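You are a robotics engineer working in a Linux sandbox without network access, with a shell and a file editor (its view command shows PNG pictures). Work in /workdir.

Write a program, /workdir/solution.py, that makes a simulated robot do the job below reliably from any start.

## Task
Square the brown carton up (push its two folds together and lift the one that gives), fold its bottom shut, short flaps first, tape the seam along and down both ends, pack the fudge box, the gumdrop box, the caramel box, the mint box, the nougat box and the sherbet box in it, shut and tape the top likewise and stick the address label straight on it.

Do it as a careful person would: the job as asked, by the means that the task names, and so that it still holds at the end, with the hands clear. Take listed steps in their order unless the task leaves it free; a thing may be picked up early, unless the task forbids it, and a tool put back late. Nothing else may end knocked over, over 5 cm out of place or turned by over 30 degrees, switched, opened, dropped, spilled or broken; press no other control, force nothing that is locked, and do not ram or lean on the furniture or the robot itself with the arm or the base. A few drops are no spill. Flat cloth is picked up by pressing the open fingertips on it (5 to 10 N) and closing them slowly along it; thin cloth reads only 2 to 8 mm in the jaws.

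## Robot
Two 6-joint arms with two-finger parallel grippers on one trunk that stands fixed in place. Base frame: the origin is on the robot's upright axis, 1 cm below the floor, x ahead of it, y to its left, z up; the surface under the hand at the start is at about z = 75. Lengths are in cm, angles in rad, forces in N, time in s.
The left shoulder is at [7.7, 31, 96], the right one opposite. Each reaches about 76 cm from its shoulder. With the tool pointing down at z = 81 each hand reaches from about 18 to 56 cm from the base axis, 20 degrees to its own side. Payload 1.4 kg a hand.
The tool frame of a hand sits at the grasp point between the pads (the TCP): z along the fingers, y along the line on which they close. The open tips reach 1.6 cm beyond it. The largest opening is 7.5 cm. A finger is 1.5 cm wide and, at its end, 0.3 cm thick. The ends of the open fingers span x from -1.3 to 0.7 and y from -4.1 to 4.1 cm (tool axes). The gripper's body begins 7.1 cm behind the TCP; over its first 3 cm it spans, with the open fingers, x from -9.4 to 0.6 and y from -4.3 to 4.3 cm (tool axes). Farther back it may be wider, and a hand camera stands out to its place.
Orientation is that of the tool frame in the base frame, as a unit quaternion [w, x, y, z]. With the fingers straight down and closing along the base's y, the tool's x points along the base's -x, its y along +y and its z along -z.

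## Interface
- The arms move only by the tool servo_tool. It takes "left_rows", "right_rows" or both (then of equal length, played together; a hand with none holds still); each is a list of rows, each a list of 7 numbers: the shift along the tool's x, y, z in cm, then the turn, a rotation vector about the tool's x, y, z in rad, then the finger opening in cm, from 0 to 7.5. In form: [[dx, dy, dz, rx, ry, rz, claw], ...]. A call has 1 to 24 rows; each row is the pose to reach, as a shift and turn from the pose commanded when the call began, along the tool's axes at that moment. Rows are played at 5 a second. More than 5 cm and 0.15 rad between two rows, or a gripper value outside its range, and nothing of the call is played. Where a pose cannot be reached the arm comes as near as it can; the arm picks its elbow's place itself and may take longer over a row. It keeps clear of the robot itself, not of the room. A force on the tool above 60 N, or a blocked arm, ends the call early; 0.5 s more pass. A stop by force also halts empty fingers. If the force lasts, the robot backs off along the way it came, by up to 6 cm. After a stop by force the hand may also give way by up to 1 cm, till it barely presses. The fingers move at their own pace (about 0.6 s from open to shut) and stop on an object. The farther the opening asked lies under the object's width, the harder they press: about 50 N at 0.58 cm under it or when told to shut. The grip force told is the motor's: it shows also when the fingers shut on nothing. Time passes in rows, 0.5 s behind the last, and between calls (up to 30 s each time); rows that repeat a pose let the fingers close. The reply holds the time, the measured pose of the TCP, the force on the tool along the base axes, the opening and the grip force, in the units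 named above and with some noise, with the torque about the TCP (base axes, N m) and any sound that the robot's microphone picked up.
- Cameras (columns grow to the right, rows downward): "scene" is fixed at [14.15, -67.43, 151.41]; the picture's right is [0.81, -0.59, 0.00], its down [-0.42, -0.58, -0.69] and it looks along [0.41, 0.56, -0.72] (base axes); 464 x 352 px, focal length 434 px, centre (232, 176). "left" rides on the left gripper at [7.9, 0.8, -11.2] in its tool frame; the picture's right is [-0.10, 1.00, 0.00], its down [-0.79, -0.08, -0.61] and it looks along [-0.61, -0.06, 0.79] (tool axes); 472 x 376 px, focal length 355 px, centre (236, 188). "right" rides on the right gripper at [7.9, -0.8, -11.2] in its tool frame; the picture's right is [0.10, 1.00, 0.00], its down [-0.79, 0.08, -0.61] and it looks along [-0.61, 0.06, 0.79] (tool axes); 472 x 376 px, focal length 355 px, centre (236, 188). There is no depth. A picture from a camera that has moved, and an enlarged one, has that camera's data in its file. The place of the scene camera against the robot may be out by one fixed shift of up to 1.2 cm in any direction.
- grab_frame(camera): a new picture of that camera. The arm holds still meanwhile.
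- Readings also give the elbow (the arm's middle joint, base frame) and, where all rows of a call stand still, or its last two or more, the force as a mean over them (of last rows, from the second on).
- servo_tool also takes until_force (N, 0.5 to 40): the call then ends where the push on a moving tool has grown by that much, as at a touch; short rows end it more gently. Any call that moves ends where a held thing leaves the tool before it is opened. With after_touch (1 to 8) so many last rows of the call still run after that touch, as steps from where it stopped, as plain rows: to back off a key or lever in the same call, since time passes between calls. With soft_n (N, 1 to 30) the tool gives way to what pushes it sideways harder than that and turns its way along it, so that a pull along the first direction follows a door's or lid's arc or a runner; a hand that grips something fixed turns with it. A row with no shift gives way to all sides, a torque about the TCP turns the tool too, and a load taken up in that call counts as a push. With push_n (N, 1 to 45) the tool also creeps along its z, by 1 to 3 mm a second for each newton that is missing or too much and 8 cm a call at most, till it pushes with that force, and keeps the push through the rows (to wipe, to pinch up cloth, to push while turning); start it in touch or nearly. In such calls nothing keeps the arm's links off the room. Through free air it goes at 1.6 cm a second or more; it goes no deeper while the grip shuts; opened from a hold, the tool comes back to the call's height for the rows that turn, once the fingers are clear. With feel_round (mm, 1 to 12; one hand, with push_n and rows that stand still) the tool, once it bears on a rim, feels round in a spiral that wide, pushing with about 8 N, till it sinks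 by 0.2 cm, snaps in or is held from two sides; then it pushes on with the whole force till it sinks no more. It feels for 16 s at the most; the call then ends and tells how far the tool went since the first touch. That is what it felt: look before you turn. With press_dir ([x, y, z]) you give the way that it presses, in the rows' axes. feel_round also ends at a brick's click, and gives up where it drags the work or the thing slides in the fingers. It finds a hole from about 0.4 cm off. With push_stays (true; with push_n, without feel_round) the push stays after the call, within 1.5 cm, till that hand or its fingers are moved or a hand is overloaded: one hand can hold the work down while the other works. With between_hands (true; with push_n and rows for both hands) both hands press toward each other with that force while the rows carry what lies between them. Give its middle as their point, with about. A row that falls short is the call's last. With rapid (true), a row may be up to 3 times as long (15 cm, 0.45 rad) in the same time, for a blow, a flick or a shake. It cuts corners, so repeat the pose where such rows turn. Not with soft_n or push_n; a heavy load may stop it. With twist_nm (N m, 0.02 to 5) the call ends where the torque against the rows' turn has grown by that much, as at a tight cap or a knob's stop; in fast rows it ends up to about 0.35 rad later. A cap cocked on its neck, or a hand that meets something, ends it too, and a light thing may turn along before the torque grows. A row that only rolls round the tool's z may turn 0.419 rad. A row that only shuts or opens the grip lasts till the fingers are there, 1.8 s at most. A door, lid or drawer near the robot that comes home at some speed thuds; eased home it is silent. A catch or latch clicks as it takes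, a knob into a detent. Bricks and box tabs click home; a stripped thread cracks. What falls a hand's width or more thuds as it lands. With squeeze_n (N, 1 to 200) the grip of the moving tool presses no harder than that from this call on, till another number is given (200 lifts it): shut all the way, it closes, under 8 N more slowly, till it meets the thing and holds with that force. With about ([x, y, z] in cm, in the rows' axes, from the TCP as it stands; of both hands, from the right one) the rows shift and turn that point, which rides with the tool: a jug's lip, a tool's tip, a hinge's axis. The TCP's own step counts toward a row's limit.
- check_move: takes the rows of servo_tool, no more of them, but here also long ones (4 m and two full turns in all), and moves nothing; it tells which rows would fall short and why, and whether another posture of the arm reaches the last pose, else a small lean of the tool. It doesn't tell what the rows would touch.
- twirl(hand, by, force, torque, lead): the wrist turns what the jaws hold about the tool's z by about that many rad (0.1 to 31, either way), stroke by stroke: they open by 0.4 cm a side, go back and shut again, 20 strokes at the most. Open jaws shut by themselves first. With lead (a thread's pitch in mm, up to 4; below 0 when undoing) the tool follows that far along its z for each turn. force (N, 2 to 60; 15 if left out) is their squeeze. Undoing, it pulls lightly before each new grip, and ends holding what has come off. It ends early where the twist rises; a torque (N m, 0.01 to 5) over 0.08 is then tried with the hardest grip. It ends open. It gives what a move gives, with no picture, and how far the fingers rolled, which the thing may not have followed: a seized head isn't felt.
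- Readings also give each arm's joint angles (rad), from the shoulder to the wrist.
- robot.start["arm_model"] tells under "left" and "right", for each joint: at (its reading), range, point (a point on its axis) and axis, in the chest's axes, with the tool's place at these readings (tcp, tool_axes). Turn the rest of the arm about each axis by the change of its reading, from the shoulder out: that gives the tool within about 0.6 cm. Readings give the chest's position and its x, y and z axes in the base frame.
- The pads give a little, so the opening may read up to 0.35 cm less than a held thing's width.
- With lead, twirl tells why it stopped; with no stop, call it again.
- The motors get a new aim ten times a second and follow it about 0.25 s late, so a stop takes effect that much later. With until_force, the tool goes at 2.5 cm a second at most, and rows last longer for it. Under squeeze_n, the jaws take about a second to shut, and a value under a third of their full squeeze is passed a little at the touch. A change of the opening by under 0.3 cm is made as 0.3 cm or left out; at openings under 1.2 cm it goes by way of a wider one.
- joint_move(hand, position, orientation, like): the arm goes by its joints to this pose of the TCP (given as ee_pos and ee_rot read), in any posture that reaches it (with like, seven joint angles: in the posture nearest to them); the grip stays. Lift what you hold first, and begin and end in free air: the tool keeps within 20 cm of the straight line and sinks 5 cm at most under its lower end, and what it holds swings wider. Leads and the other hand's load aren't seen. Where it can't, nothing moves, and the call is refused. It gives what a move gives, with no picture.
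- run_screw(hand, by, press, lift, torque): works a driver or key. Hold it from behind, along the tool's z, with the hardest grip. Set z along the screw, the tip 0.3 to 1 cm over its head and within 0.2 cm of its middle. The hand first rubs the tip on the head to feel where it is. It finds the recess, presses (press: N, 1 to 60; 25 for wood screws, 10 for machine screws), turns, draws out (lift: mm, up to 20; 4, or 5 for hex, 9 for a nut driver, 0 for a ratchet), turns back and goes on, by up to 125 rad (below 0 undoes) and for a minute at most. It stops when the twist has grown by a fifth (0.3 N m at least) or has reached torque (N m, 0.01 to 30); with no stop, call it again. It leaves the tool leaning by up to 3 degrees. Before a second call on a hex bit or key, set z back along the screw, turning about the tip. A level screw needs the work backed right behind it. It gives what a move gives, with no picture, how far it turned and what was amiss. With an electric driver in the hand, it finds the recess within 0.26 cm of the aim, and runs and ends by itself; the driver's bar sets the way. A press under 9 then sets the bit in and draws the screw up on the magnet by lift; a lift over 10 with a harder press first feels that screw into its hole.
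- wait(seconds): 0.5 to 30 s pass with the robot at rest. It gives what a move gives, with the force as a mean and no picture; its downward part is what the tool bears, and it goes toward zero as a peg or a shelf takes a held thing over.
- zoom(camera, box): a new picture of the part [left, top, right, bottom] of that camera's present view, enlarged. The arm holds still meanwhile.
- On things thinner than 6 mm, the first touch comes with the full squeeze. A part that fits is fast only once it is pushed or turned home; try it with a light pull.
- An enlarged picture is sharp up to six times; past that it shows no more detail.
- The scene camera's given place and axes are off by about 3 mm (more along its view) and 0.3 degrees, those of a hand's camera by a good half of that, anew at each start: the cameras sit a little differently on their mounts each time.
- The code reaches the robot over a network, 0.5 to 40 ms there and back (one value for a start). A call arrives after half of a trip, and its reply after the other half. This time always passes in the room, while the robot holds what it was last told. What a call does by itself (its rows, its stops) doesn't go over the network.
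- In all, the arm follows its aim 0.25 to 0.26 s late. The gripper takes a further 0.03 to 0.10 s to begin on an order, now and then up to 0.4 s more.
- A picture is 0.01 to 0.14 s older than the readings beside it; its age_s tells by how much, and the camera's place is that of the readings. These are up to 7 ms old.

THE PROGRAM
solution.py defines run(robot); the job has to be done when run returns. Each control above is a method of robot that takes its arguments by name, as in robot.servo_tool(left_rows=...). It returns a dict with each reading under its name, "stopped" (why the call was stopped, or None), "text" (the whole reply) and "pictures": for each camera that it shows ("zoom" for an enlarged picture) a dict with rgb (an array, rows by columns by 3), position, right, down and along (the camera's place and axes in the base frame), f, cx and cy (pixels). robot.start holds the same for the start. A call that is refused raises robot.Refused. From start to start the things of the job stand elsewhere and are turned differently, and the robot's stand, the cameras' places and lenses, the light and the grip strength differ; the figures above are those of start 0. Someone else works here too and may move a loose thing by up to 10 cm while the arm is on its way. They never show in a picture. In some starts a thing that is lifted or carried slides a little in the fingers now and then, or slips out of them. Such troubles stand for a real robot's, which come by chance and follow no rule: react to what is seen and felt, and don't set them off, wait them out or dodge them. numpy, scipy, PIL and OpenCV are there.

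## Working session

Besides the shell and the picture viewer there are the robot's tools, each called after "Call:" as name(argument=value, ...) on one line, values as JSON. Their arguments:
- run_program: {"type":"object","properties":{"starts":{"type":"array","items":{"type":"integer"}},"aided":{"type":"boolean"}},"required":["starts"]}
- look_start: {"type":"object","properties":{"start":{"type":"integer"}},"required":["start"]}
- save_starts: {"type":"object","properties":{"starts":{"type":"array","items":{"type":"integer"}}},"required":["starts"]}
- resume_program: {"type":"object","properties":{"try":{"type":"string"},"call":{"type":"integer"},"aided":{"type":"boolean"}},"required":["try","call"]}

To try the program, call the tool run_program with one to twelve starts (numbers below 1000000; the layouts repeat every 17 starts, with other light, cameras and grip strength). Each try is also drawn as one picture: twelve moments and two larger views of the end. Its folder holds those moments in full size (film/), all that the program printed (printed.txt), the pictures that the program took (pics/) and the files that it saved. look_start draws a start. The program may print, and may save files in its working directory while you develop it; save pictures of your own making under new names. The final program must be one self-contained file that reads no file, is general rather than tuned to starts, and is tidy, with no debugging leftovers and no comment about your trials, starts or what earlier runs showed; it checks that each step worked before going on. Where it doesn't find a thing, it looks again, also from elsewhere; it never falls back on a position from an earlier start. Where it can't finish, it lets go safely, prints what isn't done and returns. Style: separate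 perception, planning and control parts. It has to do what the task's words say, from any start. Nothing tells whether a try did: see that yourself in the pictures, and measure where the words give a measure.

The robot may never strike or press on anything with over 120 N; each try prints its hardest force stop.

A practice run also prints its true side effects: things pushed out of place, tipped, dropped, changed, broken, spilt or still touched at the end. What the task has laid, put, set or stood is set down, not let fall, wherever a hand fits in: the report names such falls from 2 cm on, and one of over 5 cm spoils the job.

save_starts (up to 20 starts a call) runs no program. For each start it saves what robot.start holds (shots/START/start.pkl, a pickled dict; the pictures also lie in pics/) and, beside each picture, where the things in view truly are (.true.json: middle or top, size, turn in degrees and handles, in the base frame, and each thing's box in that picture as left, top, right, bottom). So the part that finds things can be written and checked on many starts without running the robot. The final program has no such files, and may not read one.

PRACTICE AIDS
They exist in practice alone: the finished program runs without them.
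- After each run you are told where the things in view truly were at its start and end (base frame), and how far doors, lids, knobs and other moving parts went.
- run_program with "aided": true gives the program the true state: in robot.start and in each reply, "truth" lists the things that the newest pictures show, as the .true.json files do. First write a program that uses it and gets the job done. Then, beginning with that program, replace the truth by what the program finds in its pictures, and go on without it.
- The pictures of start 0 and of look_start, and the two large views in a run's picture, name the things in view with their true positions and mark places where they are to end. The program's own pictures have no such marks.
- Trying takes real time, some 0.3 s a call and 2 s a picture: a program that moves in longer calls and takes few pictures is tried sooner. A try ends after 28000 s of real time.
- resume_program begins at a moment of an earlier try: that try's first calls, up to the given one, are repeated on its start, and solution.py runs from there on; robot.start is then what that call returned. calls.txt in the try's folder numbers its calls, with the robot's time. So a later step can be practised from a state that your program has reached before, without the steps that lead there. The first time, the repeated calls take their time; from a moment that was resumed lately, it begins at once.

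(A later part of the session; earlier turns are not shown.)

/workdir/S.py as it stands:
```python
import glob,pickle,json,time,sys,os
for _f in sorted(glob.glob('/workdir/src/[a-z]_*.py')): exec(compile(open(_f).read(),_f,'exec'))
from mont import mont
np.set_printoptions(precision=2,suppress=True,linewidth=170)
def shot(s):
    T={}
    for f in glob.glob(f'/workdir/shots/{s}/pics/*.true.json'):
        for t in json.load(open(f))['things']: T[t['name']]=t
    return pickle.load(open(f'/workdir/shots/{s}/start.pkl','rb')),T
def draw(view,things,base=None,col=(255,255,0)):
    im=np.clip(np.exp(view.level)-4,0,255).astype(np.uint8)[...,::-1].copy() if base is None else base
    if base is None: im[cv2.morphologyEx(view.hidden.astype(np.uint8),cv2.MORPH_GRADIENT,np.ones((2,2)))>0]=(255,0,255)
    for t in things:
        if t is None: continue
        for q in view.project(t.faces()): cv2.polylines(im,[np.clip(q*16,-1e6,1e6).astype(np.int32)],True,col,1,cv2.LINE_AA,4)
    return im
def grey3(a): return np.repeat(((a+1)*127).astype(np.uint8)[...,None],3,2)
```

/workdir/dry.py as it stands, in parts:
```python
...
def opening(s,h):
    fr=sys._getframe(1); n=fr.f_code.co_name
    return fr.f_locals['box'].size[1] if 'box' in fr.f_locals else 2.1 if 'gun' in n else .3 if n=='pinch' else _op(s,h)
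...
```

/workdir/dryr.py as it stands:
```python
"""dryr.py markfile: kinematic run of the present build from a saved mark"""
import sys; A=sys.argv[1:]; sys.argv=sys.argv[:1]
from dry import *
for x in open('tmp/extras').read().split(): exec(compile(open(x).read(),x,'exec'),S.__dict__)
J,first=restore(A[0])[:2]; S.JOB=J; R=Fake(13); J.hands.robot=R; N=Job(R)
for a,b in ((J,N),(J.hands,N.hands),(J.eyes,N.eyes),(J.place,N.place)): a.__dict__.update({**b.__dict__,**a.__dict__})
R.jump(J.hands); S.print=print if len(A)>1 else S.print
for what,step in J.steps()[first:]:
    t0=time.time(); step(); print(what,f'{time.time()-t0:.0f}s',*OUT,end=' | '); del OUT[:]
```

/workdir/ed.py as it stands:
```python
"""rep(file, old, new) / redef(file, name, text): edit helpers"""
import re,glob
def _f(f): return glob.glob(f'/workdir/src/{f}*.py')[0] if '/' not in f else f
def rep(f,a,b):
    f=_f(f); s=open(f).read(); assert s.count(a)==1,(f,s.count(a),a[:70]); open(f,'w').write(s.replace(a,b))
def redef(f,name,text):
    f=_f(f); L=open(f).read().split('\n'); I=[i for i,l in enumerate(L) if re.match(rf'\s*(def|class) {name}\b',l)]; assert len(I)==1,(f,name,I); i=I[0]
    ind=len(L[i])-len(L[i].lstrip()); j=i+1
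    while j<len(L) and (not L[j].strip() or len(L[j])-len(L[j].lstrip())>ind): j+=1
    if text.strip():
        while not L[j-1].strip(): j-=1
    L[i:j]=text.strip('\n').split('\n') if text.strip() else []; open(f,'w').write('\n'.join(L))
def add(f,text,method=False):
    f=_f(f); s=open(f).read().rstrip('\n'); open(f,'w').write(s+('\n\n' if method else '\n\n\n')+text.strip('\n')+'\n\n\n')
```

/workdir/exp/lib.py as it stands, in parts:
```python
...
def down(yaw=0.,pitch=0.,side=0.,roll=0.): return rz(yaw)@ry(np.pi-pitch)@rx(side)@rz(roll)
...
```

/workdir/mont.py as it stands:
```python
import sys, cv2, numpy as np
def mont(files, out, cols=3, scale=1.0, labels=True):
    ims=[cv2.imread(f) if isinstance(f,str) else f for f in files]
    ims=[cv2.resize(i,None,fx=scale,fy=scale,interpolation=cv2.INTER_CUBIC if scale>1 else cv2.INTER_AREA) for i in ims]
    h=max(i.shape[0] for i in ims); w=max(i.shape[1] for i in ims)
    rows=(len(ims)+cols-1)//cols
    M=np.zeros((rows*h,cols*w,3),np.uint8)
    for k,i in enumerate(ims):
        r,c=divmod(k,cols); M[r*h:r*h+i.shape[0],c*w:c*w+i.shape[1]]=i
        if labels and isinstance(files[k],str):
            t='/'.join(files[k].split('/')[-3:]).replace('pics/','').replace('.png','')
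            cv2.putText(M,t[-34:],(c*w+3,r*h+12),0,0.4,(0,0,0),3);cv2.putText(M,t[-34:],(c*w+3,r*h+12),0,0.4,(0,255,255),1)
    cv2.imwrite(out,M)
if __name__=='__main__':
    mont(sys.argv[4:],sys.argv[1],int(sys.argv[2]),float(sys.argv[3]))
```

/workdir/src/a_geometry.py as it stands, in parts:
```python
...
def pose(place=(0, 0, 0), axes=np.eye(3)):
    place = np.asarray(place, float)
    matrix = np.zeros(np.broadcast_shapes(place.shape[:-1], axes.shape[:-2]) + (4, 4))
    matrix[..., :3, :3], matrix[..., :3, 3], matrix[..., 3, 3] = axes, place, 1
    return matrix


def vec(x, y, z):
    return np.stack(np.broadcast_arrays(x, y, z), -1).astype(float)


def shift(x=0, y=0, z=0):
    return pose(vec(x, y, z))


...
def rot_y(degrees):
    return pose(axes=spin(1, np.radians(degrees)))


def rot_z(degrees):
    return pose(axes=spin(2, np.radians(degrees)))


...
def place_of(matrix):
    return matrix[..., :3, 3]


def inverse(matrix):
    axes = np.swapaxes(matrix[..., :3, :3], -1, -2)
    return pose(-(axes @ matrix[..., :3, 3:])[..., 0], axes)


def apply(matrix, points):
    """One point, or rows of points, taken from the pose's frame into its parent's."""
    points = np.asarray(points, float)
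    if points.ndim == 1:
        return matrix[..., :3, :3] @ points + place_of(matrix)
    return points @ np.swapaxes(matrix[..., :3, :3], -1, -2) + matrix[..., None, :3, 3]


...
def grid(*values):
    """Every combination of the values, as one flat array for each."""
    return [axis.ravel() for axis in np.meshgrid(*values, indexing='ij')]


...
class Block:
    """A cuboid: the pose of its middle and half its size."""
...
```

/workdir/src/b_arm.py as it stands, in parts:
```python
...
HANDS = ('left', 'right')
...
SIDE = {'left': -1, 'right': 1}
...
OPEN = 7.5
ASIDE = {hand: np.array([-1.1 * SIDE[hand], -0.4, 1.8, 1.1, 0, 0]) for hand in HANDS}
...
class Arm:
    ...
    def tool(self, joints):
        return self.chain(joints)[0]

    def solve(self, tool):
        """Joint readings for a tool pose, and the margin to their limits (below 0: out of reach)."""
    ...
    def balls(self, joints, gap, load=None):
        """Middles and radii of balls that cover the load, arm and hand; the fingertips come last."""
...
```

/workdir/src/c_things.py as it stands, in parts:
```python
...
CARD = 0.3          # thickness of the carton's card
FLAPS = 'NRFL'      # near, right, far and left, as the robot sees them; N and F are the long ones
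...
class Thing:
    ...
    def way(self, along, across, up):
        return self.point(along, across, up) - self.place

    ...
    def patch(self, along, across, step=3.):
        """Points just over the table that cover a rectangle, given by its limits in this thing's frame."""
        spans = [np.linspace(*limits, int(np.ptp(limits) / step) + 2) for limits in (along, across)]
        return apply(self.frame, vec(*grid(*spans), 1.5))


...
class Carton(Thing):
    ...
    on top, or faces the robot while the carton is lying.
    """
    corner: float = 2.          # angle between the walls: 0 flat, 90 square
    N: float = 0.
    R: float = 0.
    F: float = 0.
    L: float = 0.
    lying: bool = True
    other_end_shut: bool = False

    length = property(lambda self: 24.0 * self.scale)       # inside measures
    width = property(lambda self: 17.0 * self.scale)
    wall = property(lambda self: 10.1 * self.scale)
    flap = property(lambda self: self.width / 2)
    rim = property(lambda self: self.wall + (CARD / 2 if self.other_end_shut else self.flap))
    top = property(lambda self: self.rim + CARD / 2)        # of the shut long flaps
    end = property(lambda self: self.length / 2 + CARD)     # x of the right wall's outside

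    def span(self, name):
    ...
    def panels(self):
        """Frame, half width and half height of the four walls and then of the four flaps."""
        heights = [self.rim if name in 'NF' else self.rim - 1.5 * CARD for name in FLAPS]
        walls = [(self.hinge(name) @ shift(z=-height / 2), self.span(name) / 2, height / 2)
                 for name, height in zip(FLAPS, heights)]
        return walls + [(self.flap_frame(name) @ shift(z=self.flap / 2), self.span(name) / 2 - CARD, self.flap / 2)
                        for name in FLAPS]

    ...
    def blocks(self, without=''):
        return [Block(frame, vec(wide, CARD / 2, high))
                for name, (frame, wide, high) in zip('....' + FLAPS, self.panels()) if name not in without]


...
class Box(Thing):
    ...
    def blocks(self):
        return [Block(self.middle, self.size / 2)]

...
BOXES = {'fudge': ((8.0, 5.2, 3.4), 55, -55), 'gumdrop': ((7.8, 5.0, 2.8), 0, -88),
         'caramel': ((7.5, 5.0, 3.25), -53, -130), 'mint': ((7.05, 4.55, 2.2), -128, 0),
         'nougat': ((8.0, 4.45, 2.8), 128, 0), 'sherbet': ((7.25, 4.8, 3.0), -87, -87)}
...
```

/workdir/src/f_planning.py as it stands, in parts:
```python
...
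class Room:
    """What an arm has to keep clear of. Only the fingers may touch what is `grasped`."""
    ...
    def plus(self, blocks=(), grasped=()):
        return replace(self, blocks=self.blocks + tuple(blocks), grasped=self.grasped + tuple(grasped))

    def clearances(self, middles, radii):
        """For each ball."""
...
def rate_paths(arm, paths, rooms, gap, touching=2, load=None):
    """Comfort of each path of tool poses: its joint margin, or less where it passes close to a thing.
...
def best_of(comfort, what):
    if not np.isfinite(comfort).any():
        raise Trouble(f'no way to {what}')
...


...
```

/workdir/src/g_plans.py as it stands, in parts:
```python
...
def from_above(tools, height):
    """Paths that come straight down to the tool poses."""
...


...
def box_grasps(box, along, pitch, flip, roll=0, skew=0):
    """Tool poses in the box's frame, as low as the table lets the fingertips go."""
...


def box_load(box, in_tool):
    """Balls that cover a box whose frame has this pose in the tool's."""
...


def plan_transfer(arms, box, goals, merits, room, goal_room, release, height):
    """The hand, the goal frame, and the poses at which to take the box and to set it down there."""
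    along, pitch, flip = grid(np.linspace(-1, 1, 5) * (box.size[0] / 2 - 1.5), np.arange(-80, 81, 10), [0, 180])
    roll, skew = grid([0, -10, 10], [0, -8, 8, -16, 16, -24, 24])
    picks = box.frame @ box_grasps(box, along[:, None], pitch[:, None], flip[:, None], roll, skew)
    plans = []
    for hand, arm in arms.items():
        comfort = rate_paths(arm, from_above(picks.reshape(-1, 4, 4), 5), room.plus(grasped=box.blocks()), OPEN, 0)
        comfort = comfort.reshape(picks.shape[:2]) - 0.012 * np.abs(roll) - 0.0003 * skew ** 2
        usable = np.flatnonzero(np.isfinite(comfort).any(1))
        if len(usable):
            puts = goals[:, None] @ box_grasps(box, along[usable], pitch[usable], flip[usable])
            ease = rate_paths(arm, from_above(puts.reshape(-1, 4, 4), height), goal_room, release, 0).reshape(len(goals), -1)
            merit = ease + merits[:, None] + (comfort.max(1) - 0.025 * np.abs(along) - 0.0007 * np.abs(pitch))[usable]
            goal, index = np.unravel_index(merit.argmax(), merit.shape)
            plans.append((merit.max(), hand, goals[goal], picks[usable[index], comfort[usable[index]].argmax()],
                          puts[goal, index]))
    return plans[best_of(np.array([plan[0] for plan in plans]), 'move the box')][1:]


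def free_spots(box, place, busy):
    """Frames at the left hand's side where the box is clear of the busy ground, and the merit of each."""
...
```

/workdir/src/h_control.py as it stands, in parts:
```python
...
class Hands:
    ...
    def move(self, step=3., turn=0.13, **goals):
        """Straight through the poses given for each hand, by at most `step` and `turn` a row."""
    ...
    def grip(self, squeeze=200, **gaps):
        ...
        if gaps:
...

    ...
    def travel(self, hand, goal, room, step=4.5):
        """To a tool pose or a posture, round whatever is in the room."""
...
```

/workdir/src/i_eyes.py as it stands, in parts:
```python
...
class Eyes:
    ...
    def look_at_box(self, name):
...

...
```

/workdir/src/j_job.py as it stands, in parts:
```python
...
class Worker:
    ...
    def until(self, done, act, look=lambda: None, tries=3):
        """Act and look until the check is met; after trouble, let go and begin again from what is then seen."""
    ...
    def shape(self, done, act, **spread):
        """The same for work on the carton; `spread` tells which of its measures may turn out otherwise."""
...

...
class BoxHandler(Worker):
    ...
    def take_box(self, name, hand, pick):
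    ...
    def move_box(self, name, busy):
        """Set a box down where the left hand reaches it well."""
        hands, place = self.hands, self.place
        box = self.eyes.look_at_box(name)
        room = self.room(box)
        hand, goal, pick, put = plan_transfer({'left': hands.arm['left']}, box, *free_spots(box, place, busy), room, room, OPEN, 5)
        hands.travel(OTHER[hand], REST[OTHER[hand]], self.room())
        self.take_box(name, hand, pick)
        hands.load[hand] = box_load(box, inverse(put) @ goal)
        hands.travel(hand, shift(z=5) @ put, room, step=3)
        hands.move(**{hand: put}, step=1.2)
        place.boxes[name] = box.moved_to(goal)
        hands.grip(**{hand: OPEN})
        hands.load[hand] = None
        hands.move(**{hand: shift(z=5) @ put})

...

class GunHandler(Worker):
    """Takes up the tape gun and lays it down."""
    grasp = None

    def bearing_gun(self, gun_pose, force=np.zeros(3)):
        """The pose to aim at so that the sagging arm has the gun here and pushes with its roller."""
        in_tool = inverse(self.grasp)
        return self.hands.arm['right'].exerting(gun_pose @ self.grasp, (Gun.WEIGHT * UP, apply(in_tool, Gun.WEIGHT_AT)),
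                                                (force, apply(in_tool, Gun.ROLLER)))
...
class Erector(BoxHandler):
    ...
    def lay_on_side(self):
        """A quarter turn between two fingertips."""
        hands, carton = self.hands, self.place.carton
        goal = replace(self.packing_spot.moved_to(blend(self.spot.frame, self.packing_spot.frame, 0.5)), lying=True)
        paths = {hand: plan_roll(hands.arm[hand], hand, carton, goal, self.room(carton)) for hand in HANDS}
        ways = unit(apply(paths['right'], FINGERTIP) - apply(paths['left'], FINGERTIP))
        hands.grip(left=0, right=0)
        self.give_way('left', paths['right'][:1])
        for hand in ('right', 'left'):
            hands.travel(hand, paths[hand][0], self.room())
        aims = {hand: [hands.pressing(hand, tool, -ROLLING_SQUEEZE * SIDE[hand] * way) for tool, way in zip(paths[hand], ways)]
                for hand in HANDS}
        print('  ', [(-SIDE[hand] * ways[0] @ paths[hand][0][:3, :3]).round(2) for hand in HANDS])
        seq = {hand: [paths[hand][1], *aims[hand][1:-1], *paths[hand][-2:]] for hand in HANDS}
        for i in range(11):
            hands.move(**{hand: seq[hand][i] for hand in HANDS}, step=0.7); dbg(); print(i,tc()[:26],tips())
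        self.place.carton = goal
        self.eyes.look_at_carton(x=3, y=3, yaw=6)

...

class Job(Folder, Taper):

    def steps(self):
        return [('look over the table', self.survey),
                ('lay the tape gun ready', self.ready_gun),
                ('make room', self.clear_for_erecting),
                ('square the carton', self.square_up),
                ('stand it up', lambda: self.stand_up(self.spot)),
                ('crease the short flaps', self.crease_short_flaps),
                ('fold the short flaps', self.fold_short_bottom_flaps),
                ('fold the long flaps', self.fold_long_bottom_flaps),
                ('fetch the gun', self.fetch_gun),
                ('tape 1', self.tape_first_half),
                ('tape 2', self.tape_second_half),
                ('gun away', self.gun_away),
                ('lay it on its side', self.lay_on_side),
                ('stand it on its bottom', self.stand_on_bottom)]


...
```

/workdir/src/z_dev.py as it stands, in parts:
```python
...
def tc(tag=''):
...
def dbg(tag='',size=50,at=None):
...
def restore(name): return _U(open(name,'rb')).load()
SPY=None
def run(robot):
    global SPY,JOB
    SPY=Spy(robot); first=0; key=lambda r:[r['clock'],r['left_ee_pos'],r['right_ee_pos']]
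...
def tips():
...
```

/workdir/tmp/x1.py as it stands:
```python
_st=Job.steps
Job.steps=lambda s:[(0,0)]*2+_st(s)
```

```bash
cd /workdir; export PYTHONPATH=$PYTHONPATH:. OMP_NUM_THREADS=1 OPENBLAS_NUM_THREADS=1; cat > tmp/e1.py <<'EOF'
from ed import *
rep('j_',"""        print('  ', [(-SIDE[hand] * ways[0] @ paths[hand][0][:3, :3]).round(2) for hand in HANDS])
        seq = {hand: [paths[hand][1], *aims[hand][1:-1], *paths[hand][-2:]] for hand in HANDS}
        for i in range(11):
            hands.move(**{hand: seq[hand][i] for hand in HANDS}, step=0.7); dbg(); print(i,tc()[:26],tips())
        self.place.carton = goal
""","""        hands.move(**{hand: [paths[hand][1], aims[hand][1]] for hand in HANDS}, step=0.7)
        hands.move(**{hand: aims[hand][2:-1] for hand in HANDS}, step=0.7)
        self.place.carton = goal
        hands.move(**{hand: paths[hand][-2:] for hand in HANDS}, step=0.7)
""")
rep('c_',"""    other_end_shut: bool = False
""","""    other_end_shut: bool = False
    contents: dict = field(default_factory=dict)        # the box in each filled slot, in the carton's frame
""")
rep('c_',"""        return [Block(frame, vec(wide, CARD / 2, high))
                for name, (frame, wide, high) in zip('....' + FLAPS, self.panels()) if name not in without]
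""","""        card = [Block(frame, vec(wide, CARD / 2, high))
                for name, (frame, wide, high) in zip('....' + FLAPS, self.panels()) if name not in without]
        return card + [Block(self.frame @ box.middle, box.size / 2) for box in self.contents.values()]
""")
redef('g_','plan_transfer','''
def plan_transfer(arm, box, goals, merits, room, goal_room, release):
    """The index of the best goal frame, and the poses at which to take the box and to set it down there."""
    along, pitch, flip = grid(np.linspace(-1, 1, 5) * (box.size[0] / 2 - 1.5), np.arange(-80, 81, 8), [0, 180])
    roll, skew = grid([0, -10, 10], [0, -8, 8, -16, 16, -24, 24])
    picks = box.frame @ box_grasps(box, along[:, None], pitch[:, None], flip[:, None], roll, skew)
    comfort = rate_paths(arm, from_above(picks.reshape(-1, 4, 4), 5), room.plus(grasped=box.blocks()), OPEN, 0)
    comfort = comfort.reshape(picks.shape[:2]) - 0.012 * np.abs(roll) - 0.0003 * skew ** 2
    best_of(comfort, 'take hold of the box')
    usable = np.flatnonzero(np.isfinite(comfort).any(1))
    puts = goals[:, None] @ box_grasps(box, along[usable], pitch[usable], flip[usable])
    ease = rate_paths(arm, from_above(puts.reshape(-1, 4, 4), 5), goal_room, release, 0).reshape(len(goals), -1)
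    merit = ease + merits[:, None] + (comfort.max(1) - 0.025 * np.abs(along) - 0.0007 * np.abs(pitch))[usable]
    goal, index = np.unravel_index(best_of(merit, 'set the box down there'), merit.shape)
    return goal, picks[usable[index], comfort[usable[index]].argmax()], puts[goal, index]
''')
add('g_','''
def free_slots(carton, box):
    """Where the box can go, in the carton's frame, by slot.

    Two rows of two fill the right end and the middle, and the end row takes a second layer. The left end
    stays empty, so that its flap can be pushed far in.
    """
    slots, (length, width, _) = {}, box.size
    for side in (-1, 1):
        under = carton.contents.get(('end', side))
        lying = replace(box, x=(carton.length - length) / 2 - 1, y=side * (width / 2 + 0.55), table=2 * CARD, yaw=0)
        slots['end', side] = lying
        slots['middle', side] = replace(lying, x=carton.length / 2 - 1.5 - (under.size[0] if under else 8) - length / 2)
        if under:
            slots['upper', side] = replace(lying, y=under.y, table=under.table + under.size[2])
    return {slot: box for slot, box in slots.items() if slot not in carton.contents}


def plan_entry(arm, carton, put, room, gap, load):
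    """Poses that lead from above the open flaps down to just over the pose at which a box is set down."""
    along, across, pitch = grid(np.arange(-4.5, 5, 1.5), [0.4, 0.8], np.arange(-10, 41, 5))
    local = inverse(carton.frame) @ put
    rise = carton.rim + carton.flap + 4.5 - local[2, 3]
    paths = np.stack([carton.frame @ pose(place_of(local) + part * vec(along, -across * local[1, 3], rise))
                      @ rot_y(-pitch * part ** 2) @ pose(axes=local[:3, :3]) for part in np.linspace(1, 0.15, 5)], 1)
    comfort = rate_paths(arm, paths, room, gap, 0, load)
    return paths[best_of(comfort - 0.002 * np.abs(pitch) - 0.01 * np.abs(along + local[0, 3] / 2), 'get into the carton')]
''')
rep('j_',"""        hands, place = self.hands, self.place
        box = self.eyes.look_at_box(name)
        room = self.room(box)
        hand, goal, pick, put = plan_transfer({'left': hands.arm['left']}, box, *free_spots(box, place, busy), room, room, OPEN, 5)
""","""        hands, place, hand = self.hands, self.place, 'left'
        box = self.eyes.look_at_box(name)
        room, (goals, merits) = self.room(box), free_spots(box, place, busy)
        index, pick, put = plan_transfer(hands.arm[hand], box, goals, merits, room, room, OPEN)
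        goal = goals[index]
""")
rep('j_',"""class GunHandler(Worker):""","""class Packer(BoxHandler):
    \"\"\"Puts the boxes into the carton with the left hand.\"\"\"

    def plan_packing(self, box):
        arm, carton = self.hands.arm['left'], self.place.carton
        slots, release = free_slots(carton, box), box.size[1] + 0.9
        goals = np.array([carton.frame @ packed.frame @ rot_z(turn) for packed in slots.values() for turn in (0, 180)])
        merits = np.repeat([{'middle': 0.2, 'end': 0.1, 'upper': 0}[row] for row, _ in slots], 2)
        room = self.room(box, carton).plus(replace(carton, contents={}).blocks())
        index, pick, put = plan_transfer(arm, box, goals, merits, self.room(box), room, release)
        load = box_load(box, inverse(put) @ goals[index])
        return list(slots.items())[index // 2], pick, load, plan_entry(arm, carton, put, room, release, load), put

    def pack_box(self, name):
        hands, place = self.hands, self.place
        box = self.eyes.look_at_box(name)
        try:
            plan = self.plan_packing(box)
        except Trouble:
            self.move_box(name, place.carton.patch((-18, 18), (-12, 14)))
            box = self.eyes.look_at_box(name)
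            plan = self.plan_packing(box)
        (slot, packed), pick, load, entry, put = plan
        print('!', name, slot, 'pitch %.0f' % np.degrees(np.arcsin(put[:3, 2] @ place.carton.way(1, 0, 0))))
        self.take_box(name, 'left', pick)
        hands.load['left'] = load
        hands.travel('left', entry[0], self.room(box), step=3)
        hands.move(left=entry[1:], step=1.5)
        put = pose(place_of(entry[-1] - hands.tool('left')) * [1, 1, 0.5]) @ put
        hands.move(left=put, step=0.8)
        del place.boxes[name]
        place.carton = replace(place.carton, contents={**place.carton.contents, slot: packed})
        hands.grip(left=hands.opening('left') + 1)
        hands.load['left'] = None
        hands.move(left=[shift(z=2) @ put, *entry[-2::-1]], step=2)

    def pack(self, name):
        self.hands.travel('right', ASIDE['right'], self.room())
        self.until(lambda: name not in self.place.boxes, lambda: self.pack_box(name))


class GunHandler(Worker):""")
rep('j_',"class Job(Folder, Taper):","class Job(Folder, Packer, Taper):")
rep('j_',"""self.stand_on_bottom)]""","""self.stand_on_bottom),
                *((f'pack the {name} box', lambda name=name: self.pack(name)) for name in BOXES)]""")
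rep('z_',"SPY=None\n","SPY=None\nCarton.contents={}\n")
EOF
python3 tmp/e1.py; ./build tmp/x1.py; time python3 dryr.py runs/065_start13/mark15.pkl
```

```text
pack the fudge box 0s ! fudge ('middle', -1) pitch 24 | pack the gumdrop box 0s ! gumdrop ('middle', 1) pitch 16 | pack the caramel box 0s ! caramel ('end', -1) pitch 32 | pack the mint box 0s ! mint ('end', 1) pitch 32 | pack the nougat box 3s ! nougat ('upper', -1) pitch 48 | pack the sherbet box 0s ! sherbet ('upper', 1) pitch 32 | 
real	0m5.351s
user	0m4.953s
sys	0m0.349s
```

Call:
resume_program(try="065_start13", call=423, aided=true)

```text
start 13: the program ran to its end; ended at 1037 s after 145 calls; force stops 0; side effects: fudge box was let fall 4 cm into its place; caramel box was let fall 4 cm into its place; picture: runs/066_start13/film.png
truly, at the start (base frame, cm): brown carton middle [40.6, -4.5, 73.3], turned -95.0 degrees; fudge box middle [58.2, 24.9, 74.7], turned 73.0 degrees; brown carton inside top [36.2, -4.1, 81.9], turned -95.0 degrees; gumdrop box middle [30.4, 27.7, 74.4], turned 48.0 degrees; caramel box middle [35.7, 16.3, 74.6], turned -63.0 degrees; mint box middle [46.1, 28.1, 74.2], turned 93.0 degrees; nougat box middle [65.1, 12.2, 74.4], turned 136.0 degrees; sherbet box middle [58.8, -7.6, 74.5], turned -169.0 degrees; address label middle [55.5, -41.4, 80.6], turned -95.0 degrees; brown carton left bottom flap middle [32.0, -0.2, 74.0], turned to 0.0 degrees (shut 90.0, open 0.0); brown carton left wall middle [40.9, -1.0, 74.0], turned to 2.0 degrees (shut 90.0, open 0.0); brown carton front bottom flap middle [31.3, -3.7, 73.3], turned to 0.0 degrees (shut 90.0, open 0.0); brown carton back bottom flap middle [29.8, -20.6, 74.2], turned to 0.0 degrees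 (shut 90.0, open 0.0); brown carton left top flap middle [49.9, -1.7, 74.0], turned to 0.0 degrees (shut 90.0, open 0.0); brown carton right bottom flap middle [29.9, -24.1, 73.6], turned to -0.0 degrees (shut 90.0, open 0.0); brown carton back wall middle [39.2, -21.4, 74.2], turned to 178.0 degrees (shut 90.0, open 0.0)
truly, at the end (base frame, cm): brown carton middle [44.0, 11.5, 78.3], turned -22.0 degrees; sherbet box middle [48.5, 3.8, 77.9], turned -117.0 degrees; address label middle [55.5, -41.4, 80.6], turned -95.0 degrees; brown carton front top flap middle [44.0, 11.6, 87.7], turned to -1.5 degrees (shut 90.0, open 0.0); brown carton back top flap middle [37.8, -4.6, 87.7], turned to 1.2 degrees (shut 90.0, open 0.0); brown carton right top flap middle [52.3, -1.1, 87.3], turned to -1.4 degrees (shut 90.0, open 0.0); brown carton back wall middle [37.8, -4.7, 78.3], turned to 91.1 degrees (shut 90.0, open 0.0); red tape gun middle [34.2, -55.6, 76.0], turned 20.0 degrees; leaflet middle [83.0, -6.6, 86.4], turned -95.0 degrees
truly, parts that move: brown carton left bottom flap turns from 90 (shut) to 0 (open) degrees: 0 at the start, 0 to 0 on the way, 0 at the end; brown carton left wall turns from 90 (shut) to 0 (open) degrees: 2 at the start, 2 to 88.9 on the way, 88.9 at the end; brown carton front bottom flap turns from 90 (shut) to 0 (open) degrees: 0 at the start, 0 to 90.1 on the way, 90 at the end; brown carton back bottom flap turns from 90 (shut) to 0 (open) degrees: 0 at the start, 0 to 90.3 on the way, 90 at the end; brown carton left top flap turns from 90 (shut) to 0 (open) degrees: 0 at the start, 0 to 111 on the way, 58.6 at the end; brown carton right bottom flap turns from 90 (shut) to 0 (open) degrees: -0 at the start, -0 to 91.1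 on the way, 89.7 at the end; brown carton back wall turns from 90 (shut) to 0 (open) degrees: 178 at the start, 91.1 to 178 on the way, 91.1 at the end; brown carton right wall turns from 90 (shut) to 0 (open) degrees: 88.9 at the start, 88.9 to 88.9 on the way, 88.9 at the end
! fudge ('middle', -1) pitch 32
#16 pack the fudge @441 2s
! gumdrop ('end', -1) pitch 32
#17 pack the gumdr @458 2s
! caramel ('middle', 1) pitch 40
#18 pack the caram @475 2s
! mint ('end', 1) pitch 32
#19 pack the mint  @492 1s
! nougat ('upper', -1) pitch 48
   [502] the left wrist leant on something, up to 10 N
   [503] the left wrist leant on something, up to 7 N
   [504] the left wrist leant on something, up to 5 N
   [505] the left wrist leant on something, up to 5 N
Trying again: the nougat box is not well in the hand
   [510] heard: thud
   [528] stopped in row 4 (left hand): the held thing left the tool; the commanded pose is now the measured one
Trying again: a move was stopped: stopped in row 4 (left hand): the held thing left the tool; the commanded pose is now the measured one
! nougat ('upper', -1) pitch 48
#20 pack the nouga @550 7s
! sherbet ('upper', 1) pitch 32
#21 pack the sherb @568 1s
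```

View /workdir/runs/066_start13/film.png

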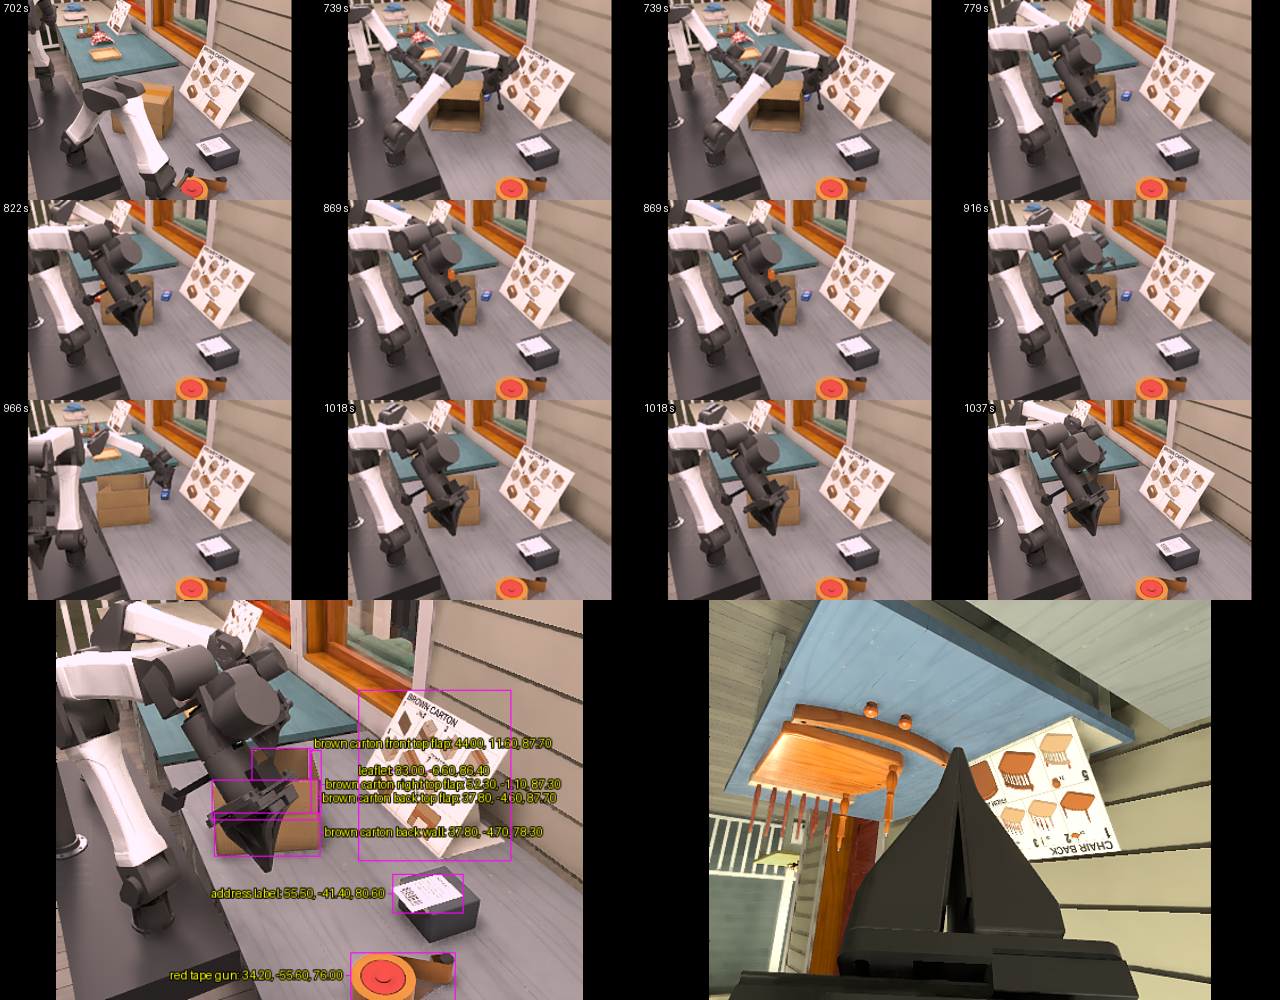

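```bash
cd /workdir; ls runs/066_start13/pics | head -80 | tr '\n' ' '
```

```text
480_zoom.json 480_zoom.png 483_left.json 483_left.png 485_left.json 485_left.png 486_zoom.json 486_zoom.png 490_left.json 490_left.png 500_left.json 500_left.png 503_left.json 503_left.png 504_zoom.json 504_zoom.png 508_left.json 508_left.png 518_left.json 518_left.png 520_left.json 520_left.png 521_zoom.json 521_zoom.png 525_left.json 525_left.png 536_left.json 536_left.png 538_left.json 538_left.png 539_zoom.json 539_zoom.png 543_left.json 543_left.png 553_left.json 553_left.png 555_left.json 555_left.png 556_zoom.json 556_zoom.png 561_left.json 561_left.png 571_left.json 571_left.png 573_left.json 573_left.png 574_zoom.json 574_zoom.png 576_left.json 576_left.png 578_left.json 578_left.png 579_zoom.json 579_zoom.png 584_left.json 584_left.png 596_left.json 596_left.png 598_left.json 598_left.png 599_zoom.json 599_zoom.png 603_left.json 603_left.png 614_left.json 614_left.png 616_left.json 616_left.png 617_zoom.json 617_zoom.png 622_left.json 622_left.png 
```

```bash
cd /workdir; export PYTHONPATH=$PYTHONPATH:.; P=runs/066_start13/pics; python3 mont.py tmp/m.png 4 0.62 $P/490_left.png $P/553_left.png $P/555_left.png $P/561_left.png $P/571_left.png $P/573_left.png $P/578_left.png $P/584_left.png $P/596_left.png $P/603_left.png $P/622_left.png $P/616_left.png; grep -n "" runs/066_start13/calls.txt | sed -n '500,512p' | cut -c1-150
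```

```text
500:500 922.4 s servo_tool
501:501 922.5 s grab_frame
502:502 924.4 s servo_tool
503:503 930.7 s servo_tool
504:504 932.9 s servo_tool
505:505 934.4 s servo_tool
506:506 935.4 s servo_tool
507:507 936.7 s servo_tool
508:508 937.4 s servo_tool
509:509 938.8 s servo_tool
510:510 942.4 s servo_tool
511:511 942.5 s grab_frame
512:512 945.7 s servo_tool
```

View /workdir/tmp/m.png

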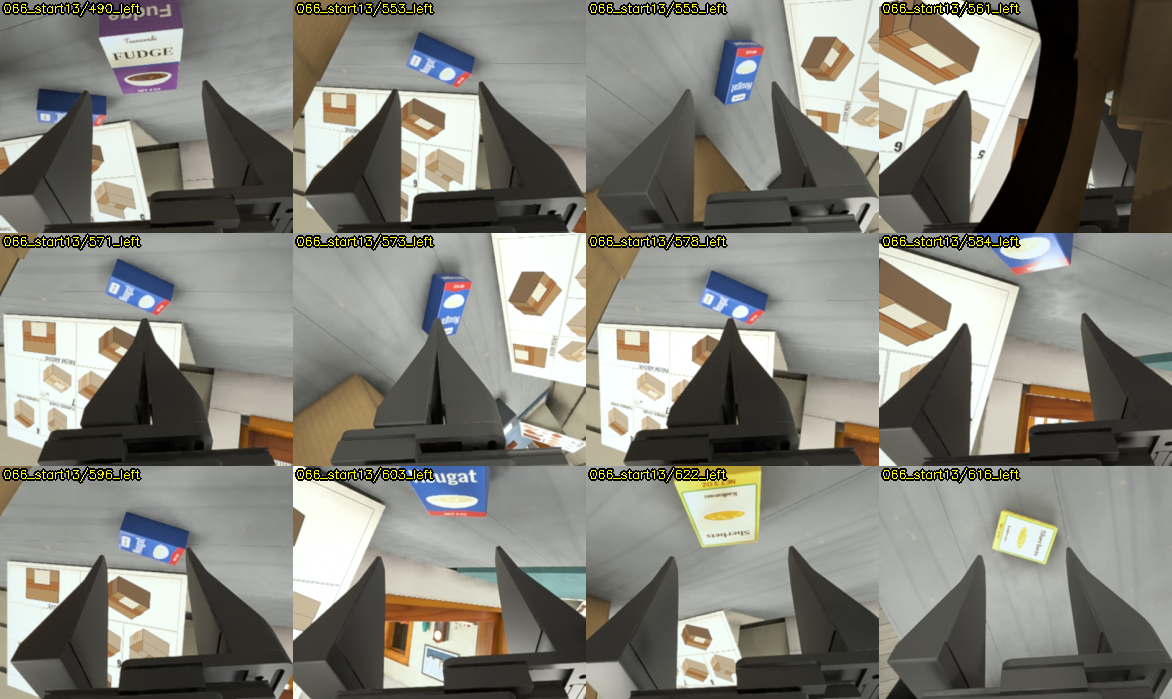

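```bash
cd /workdir; export PYTHONPATH=$PYTHONPATH:. OMP_NUM_THREADS=1; cat > tmp/p1.py <<'EOF'
from S import *
J=restore('runs/065_start13/mark15.pkl')[0]; arm=J.hands.arm['left']; c=J.place.carton
(slot,packed),pick,load,entry,put=J.plan_packing(J.place.boxes['fudge'])
print(slot,packed)
room=Room(0).plus(c.blocks())
for T in [*entry,put]:
    m,r=arm.balls(arm.solve(T)[0],6); cl=room.clearances(m,r); L=inverse(c.frame)@T
    print(L[:3,3],L[:3,2],L[:3,0],cl.argmin(),cl.min().round(2),apply(inverse(c.frame),m[cl.argmin()]))
EOF
python3 tmp/p1.py
```

```text
('middle', -1) Box(x=np.float64(-1.284180449487132), y=np.float64(-3.048681123397359), table=0.6, yaw=0, scale=np.float64(0.9610312013066766), shape=(8.0, 5.2, 3.4))
[-2.78 -1.83 23.34] [ 0.41 -0.   -0.91] [-0.91  0.   -0.41] 30 4.34 [-2.1  -5.13 22.55]
[-2.47 -2.09 19.04] [ 0.41 -0.   -0.91] [-0.91  0.   -0.41] 28 2.03 [-2.13 -5.59 19.52]
[-2.15 -2.35 14.74] [ 0.41 -0.   -0.91] [-0.91  0.   -0.41] 24 0.21 [-2.22 -6.35 19.09]
[-1.83 -2.61 10.44] [ 0.41 -0.   -0.91] [-0.91  0.   -0.41] 19 -0.3 [-11.73  -2.61  19.17]
[-1.51 -2.87  6.14] [ 0.41 -0.   -0.91] [-0.91  0.   -0.41] 20 -0.5 [-13.85  -2.87  13.46]
[-1.28 -3.05  3.11] [ 0.41 -0.   -0.91] [-0.91  0.   -0.41] 20 -0.73 [-13.63  -3.05  10.42]
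```

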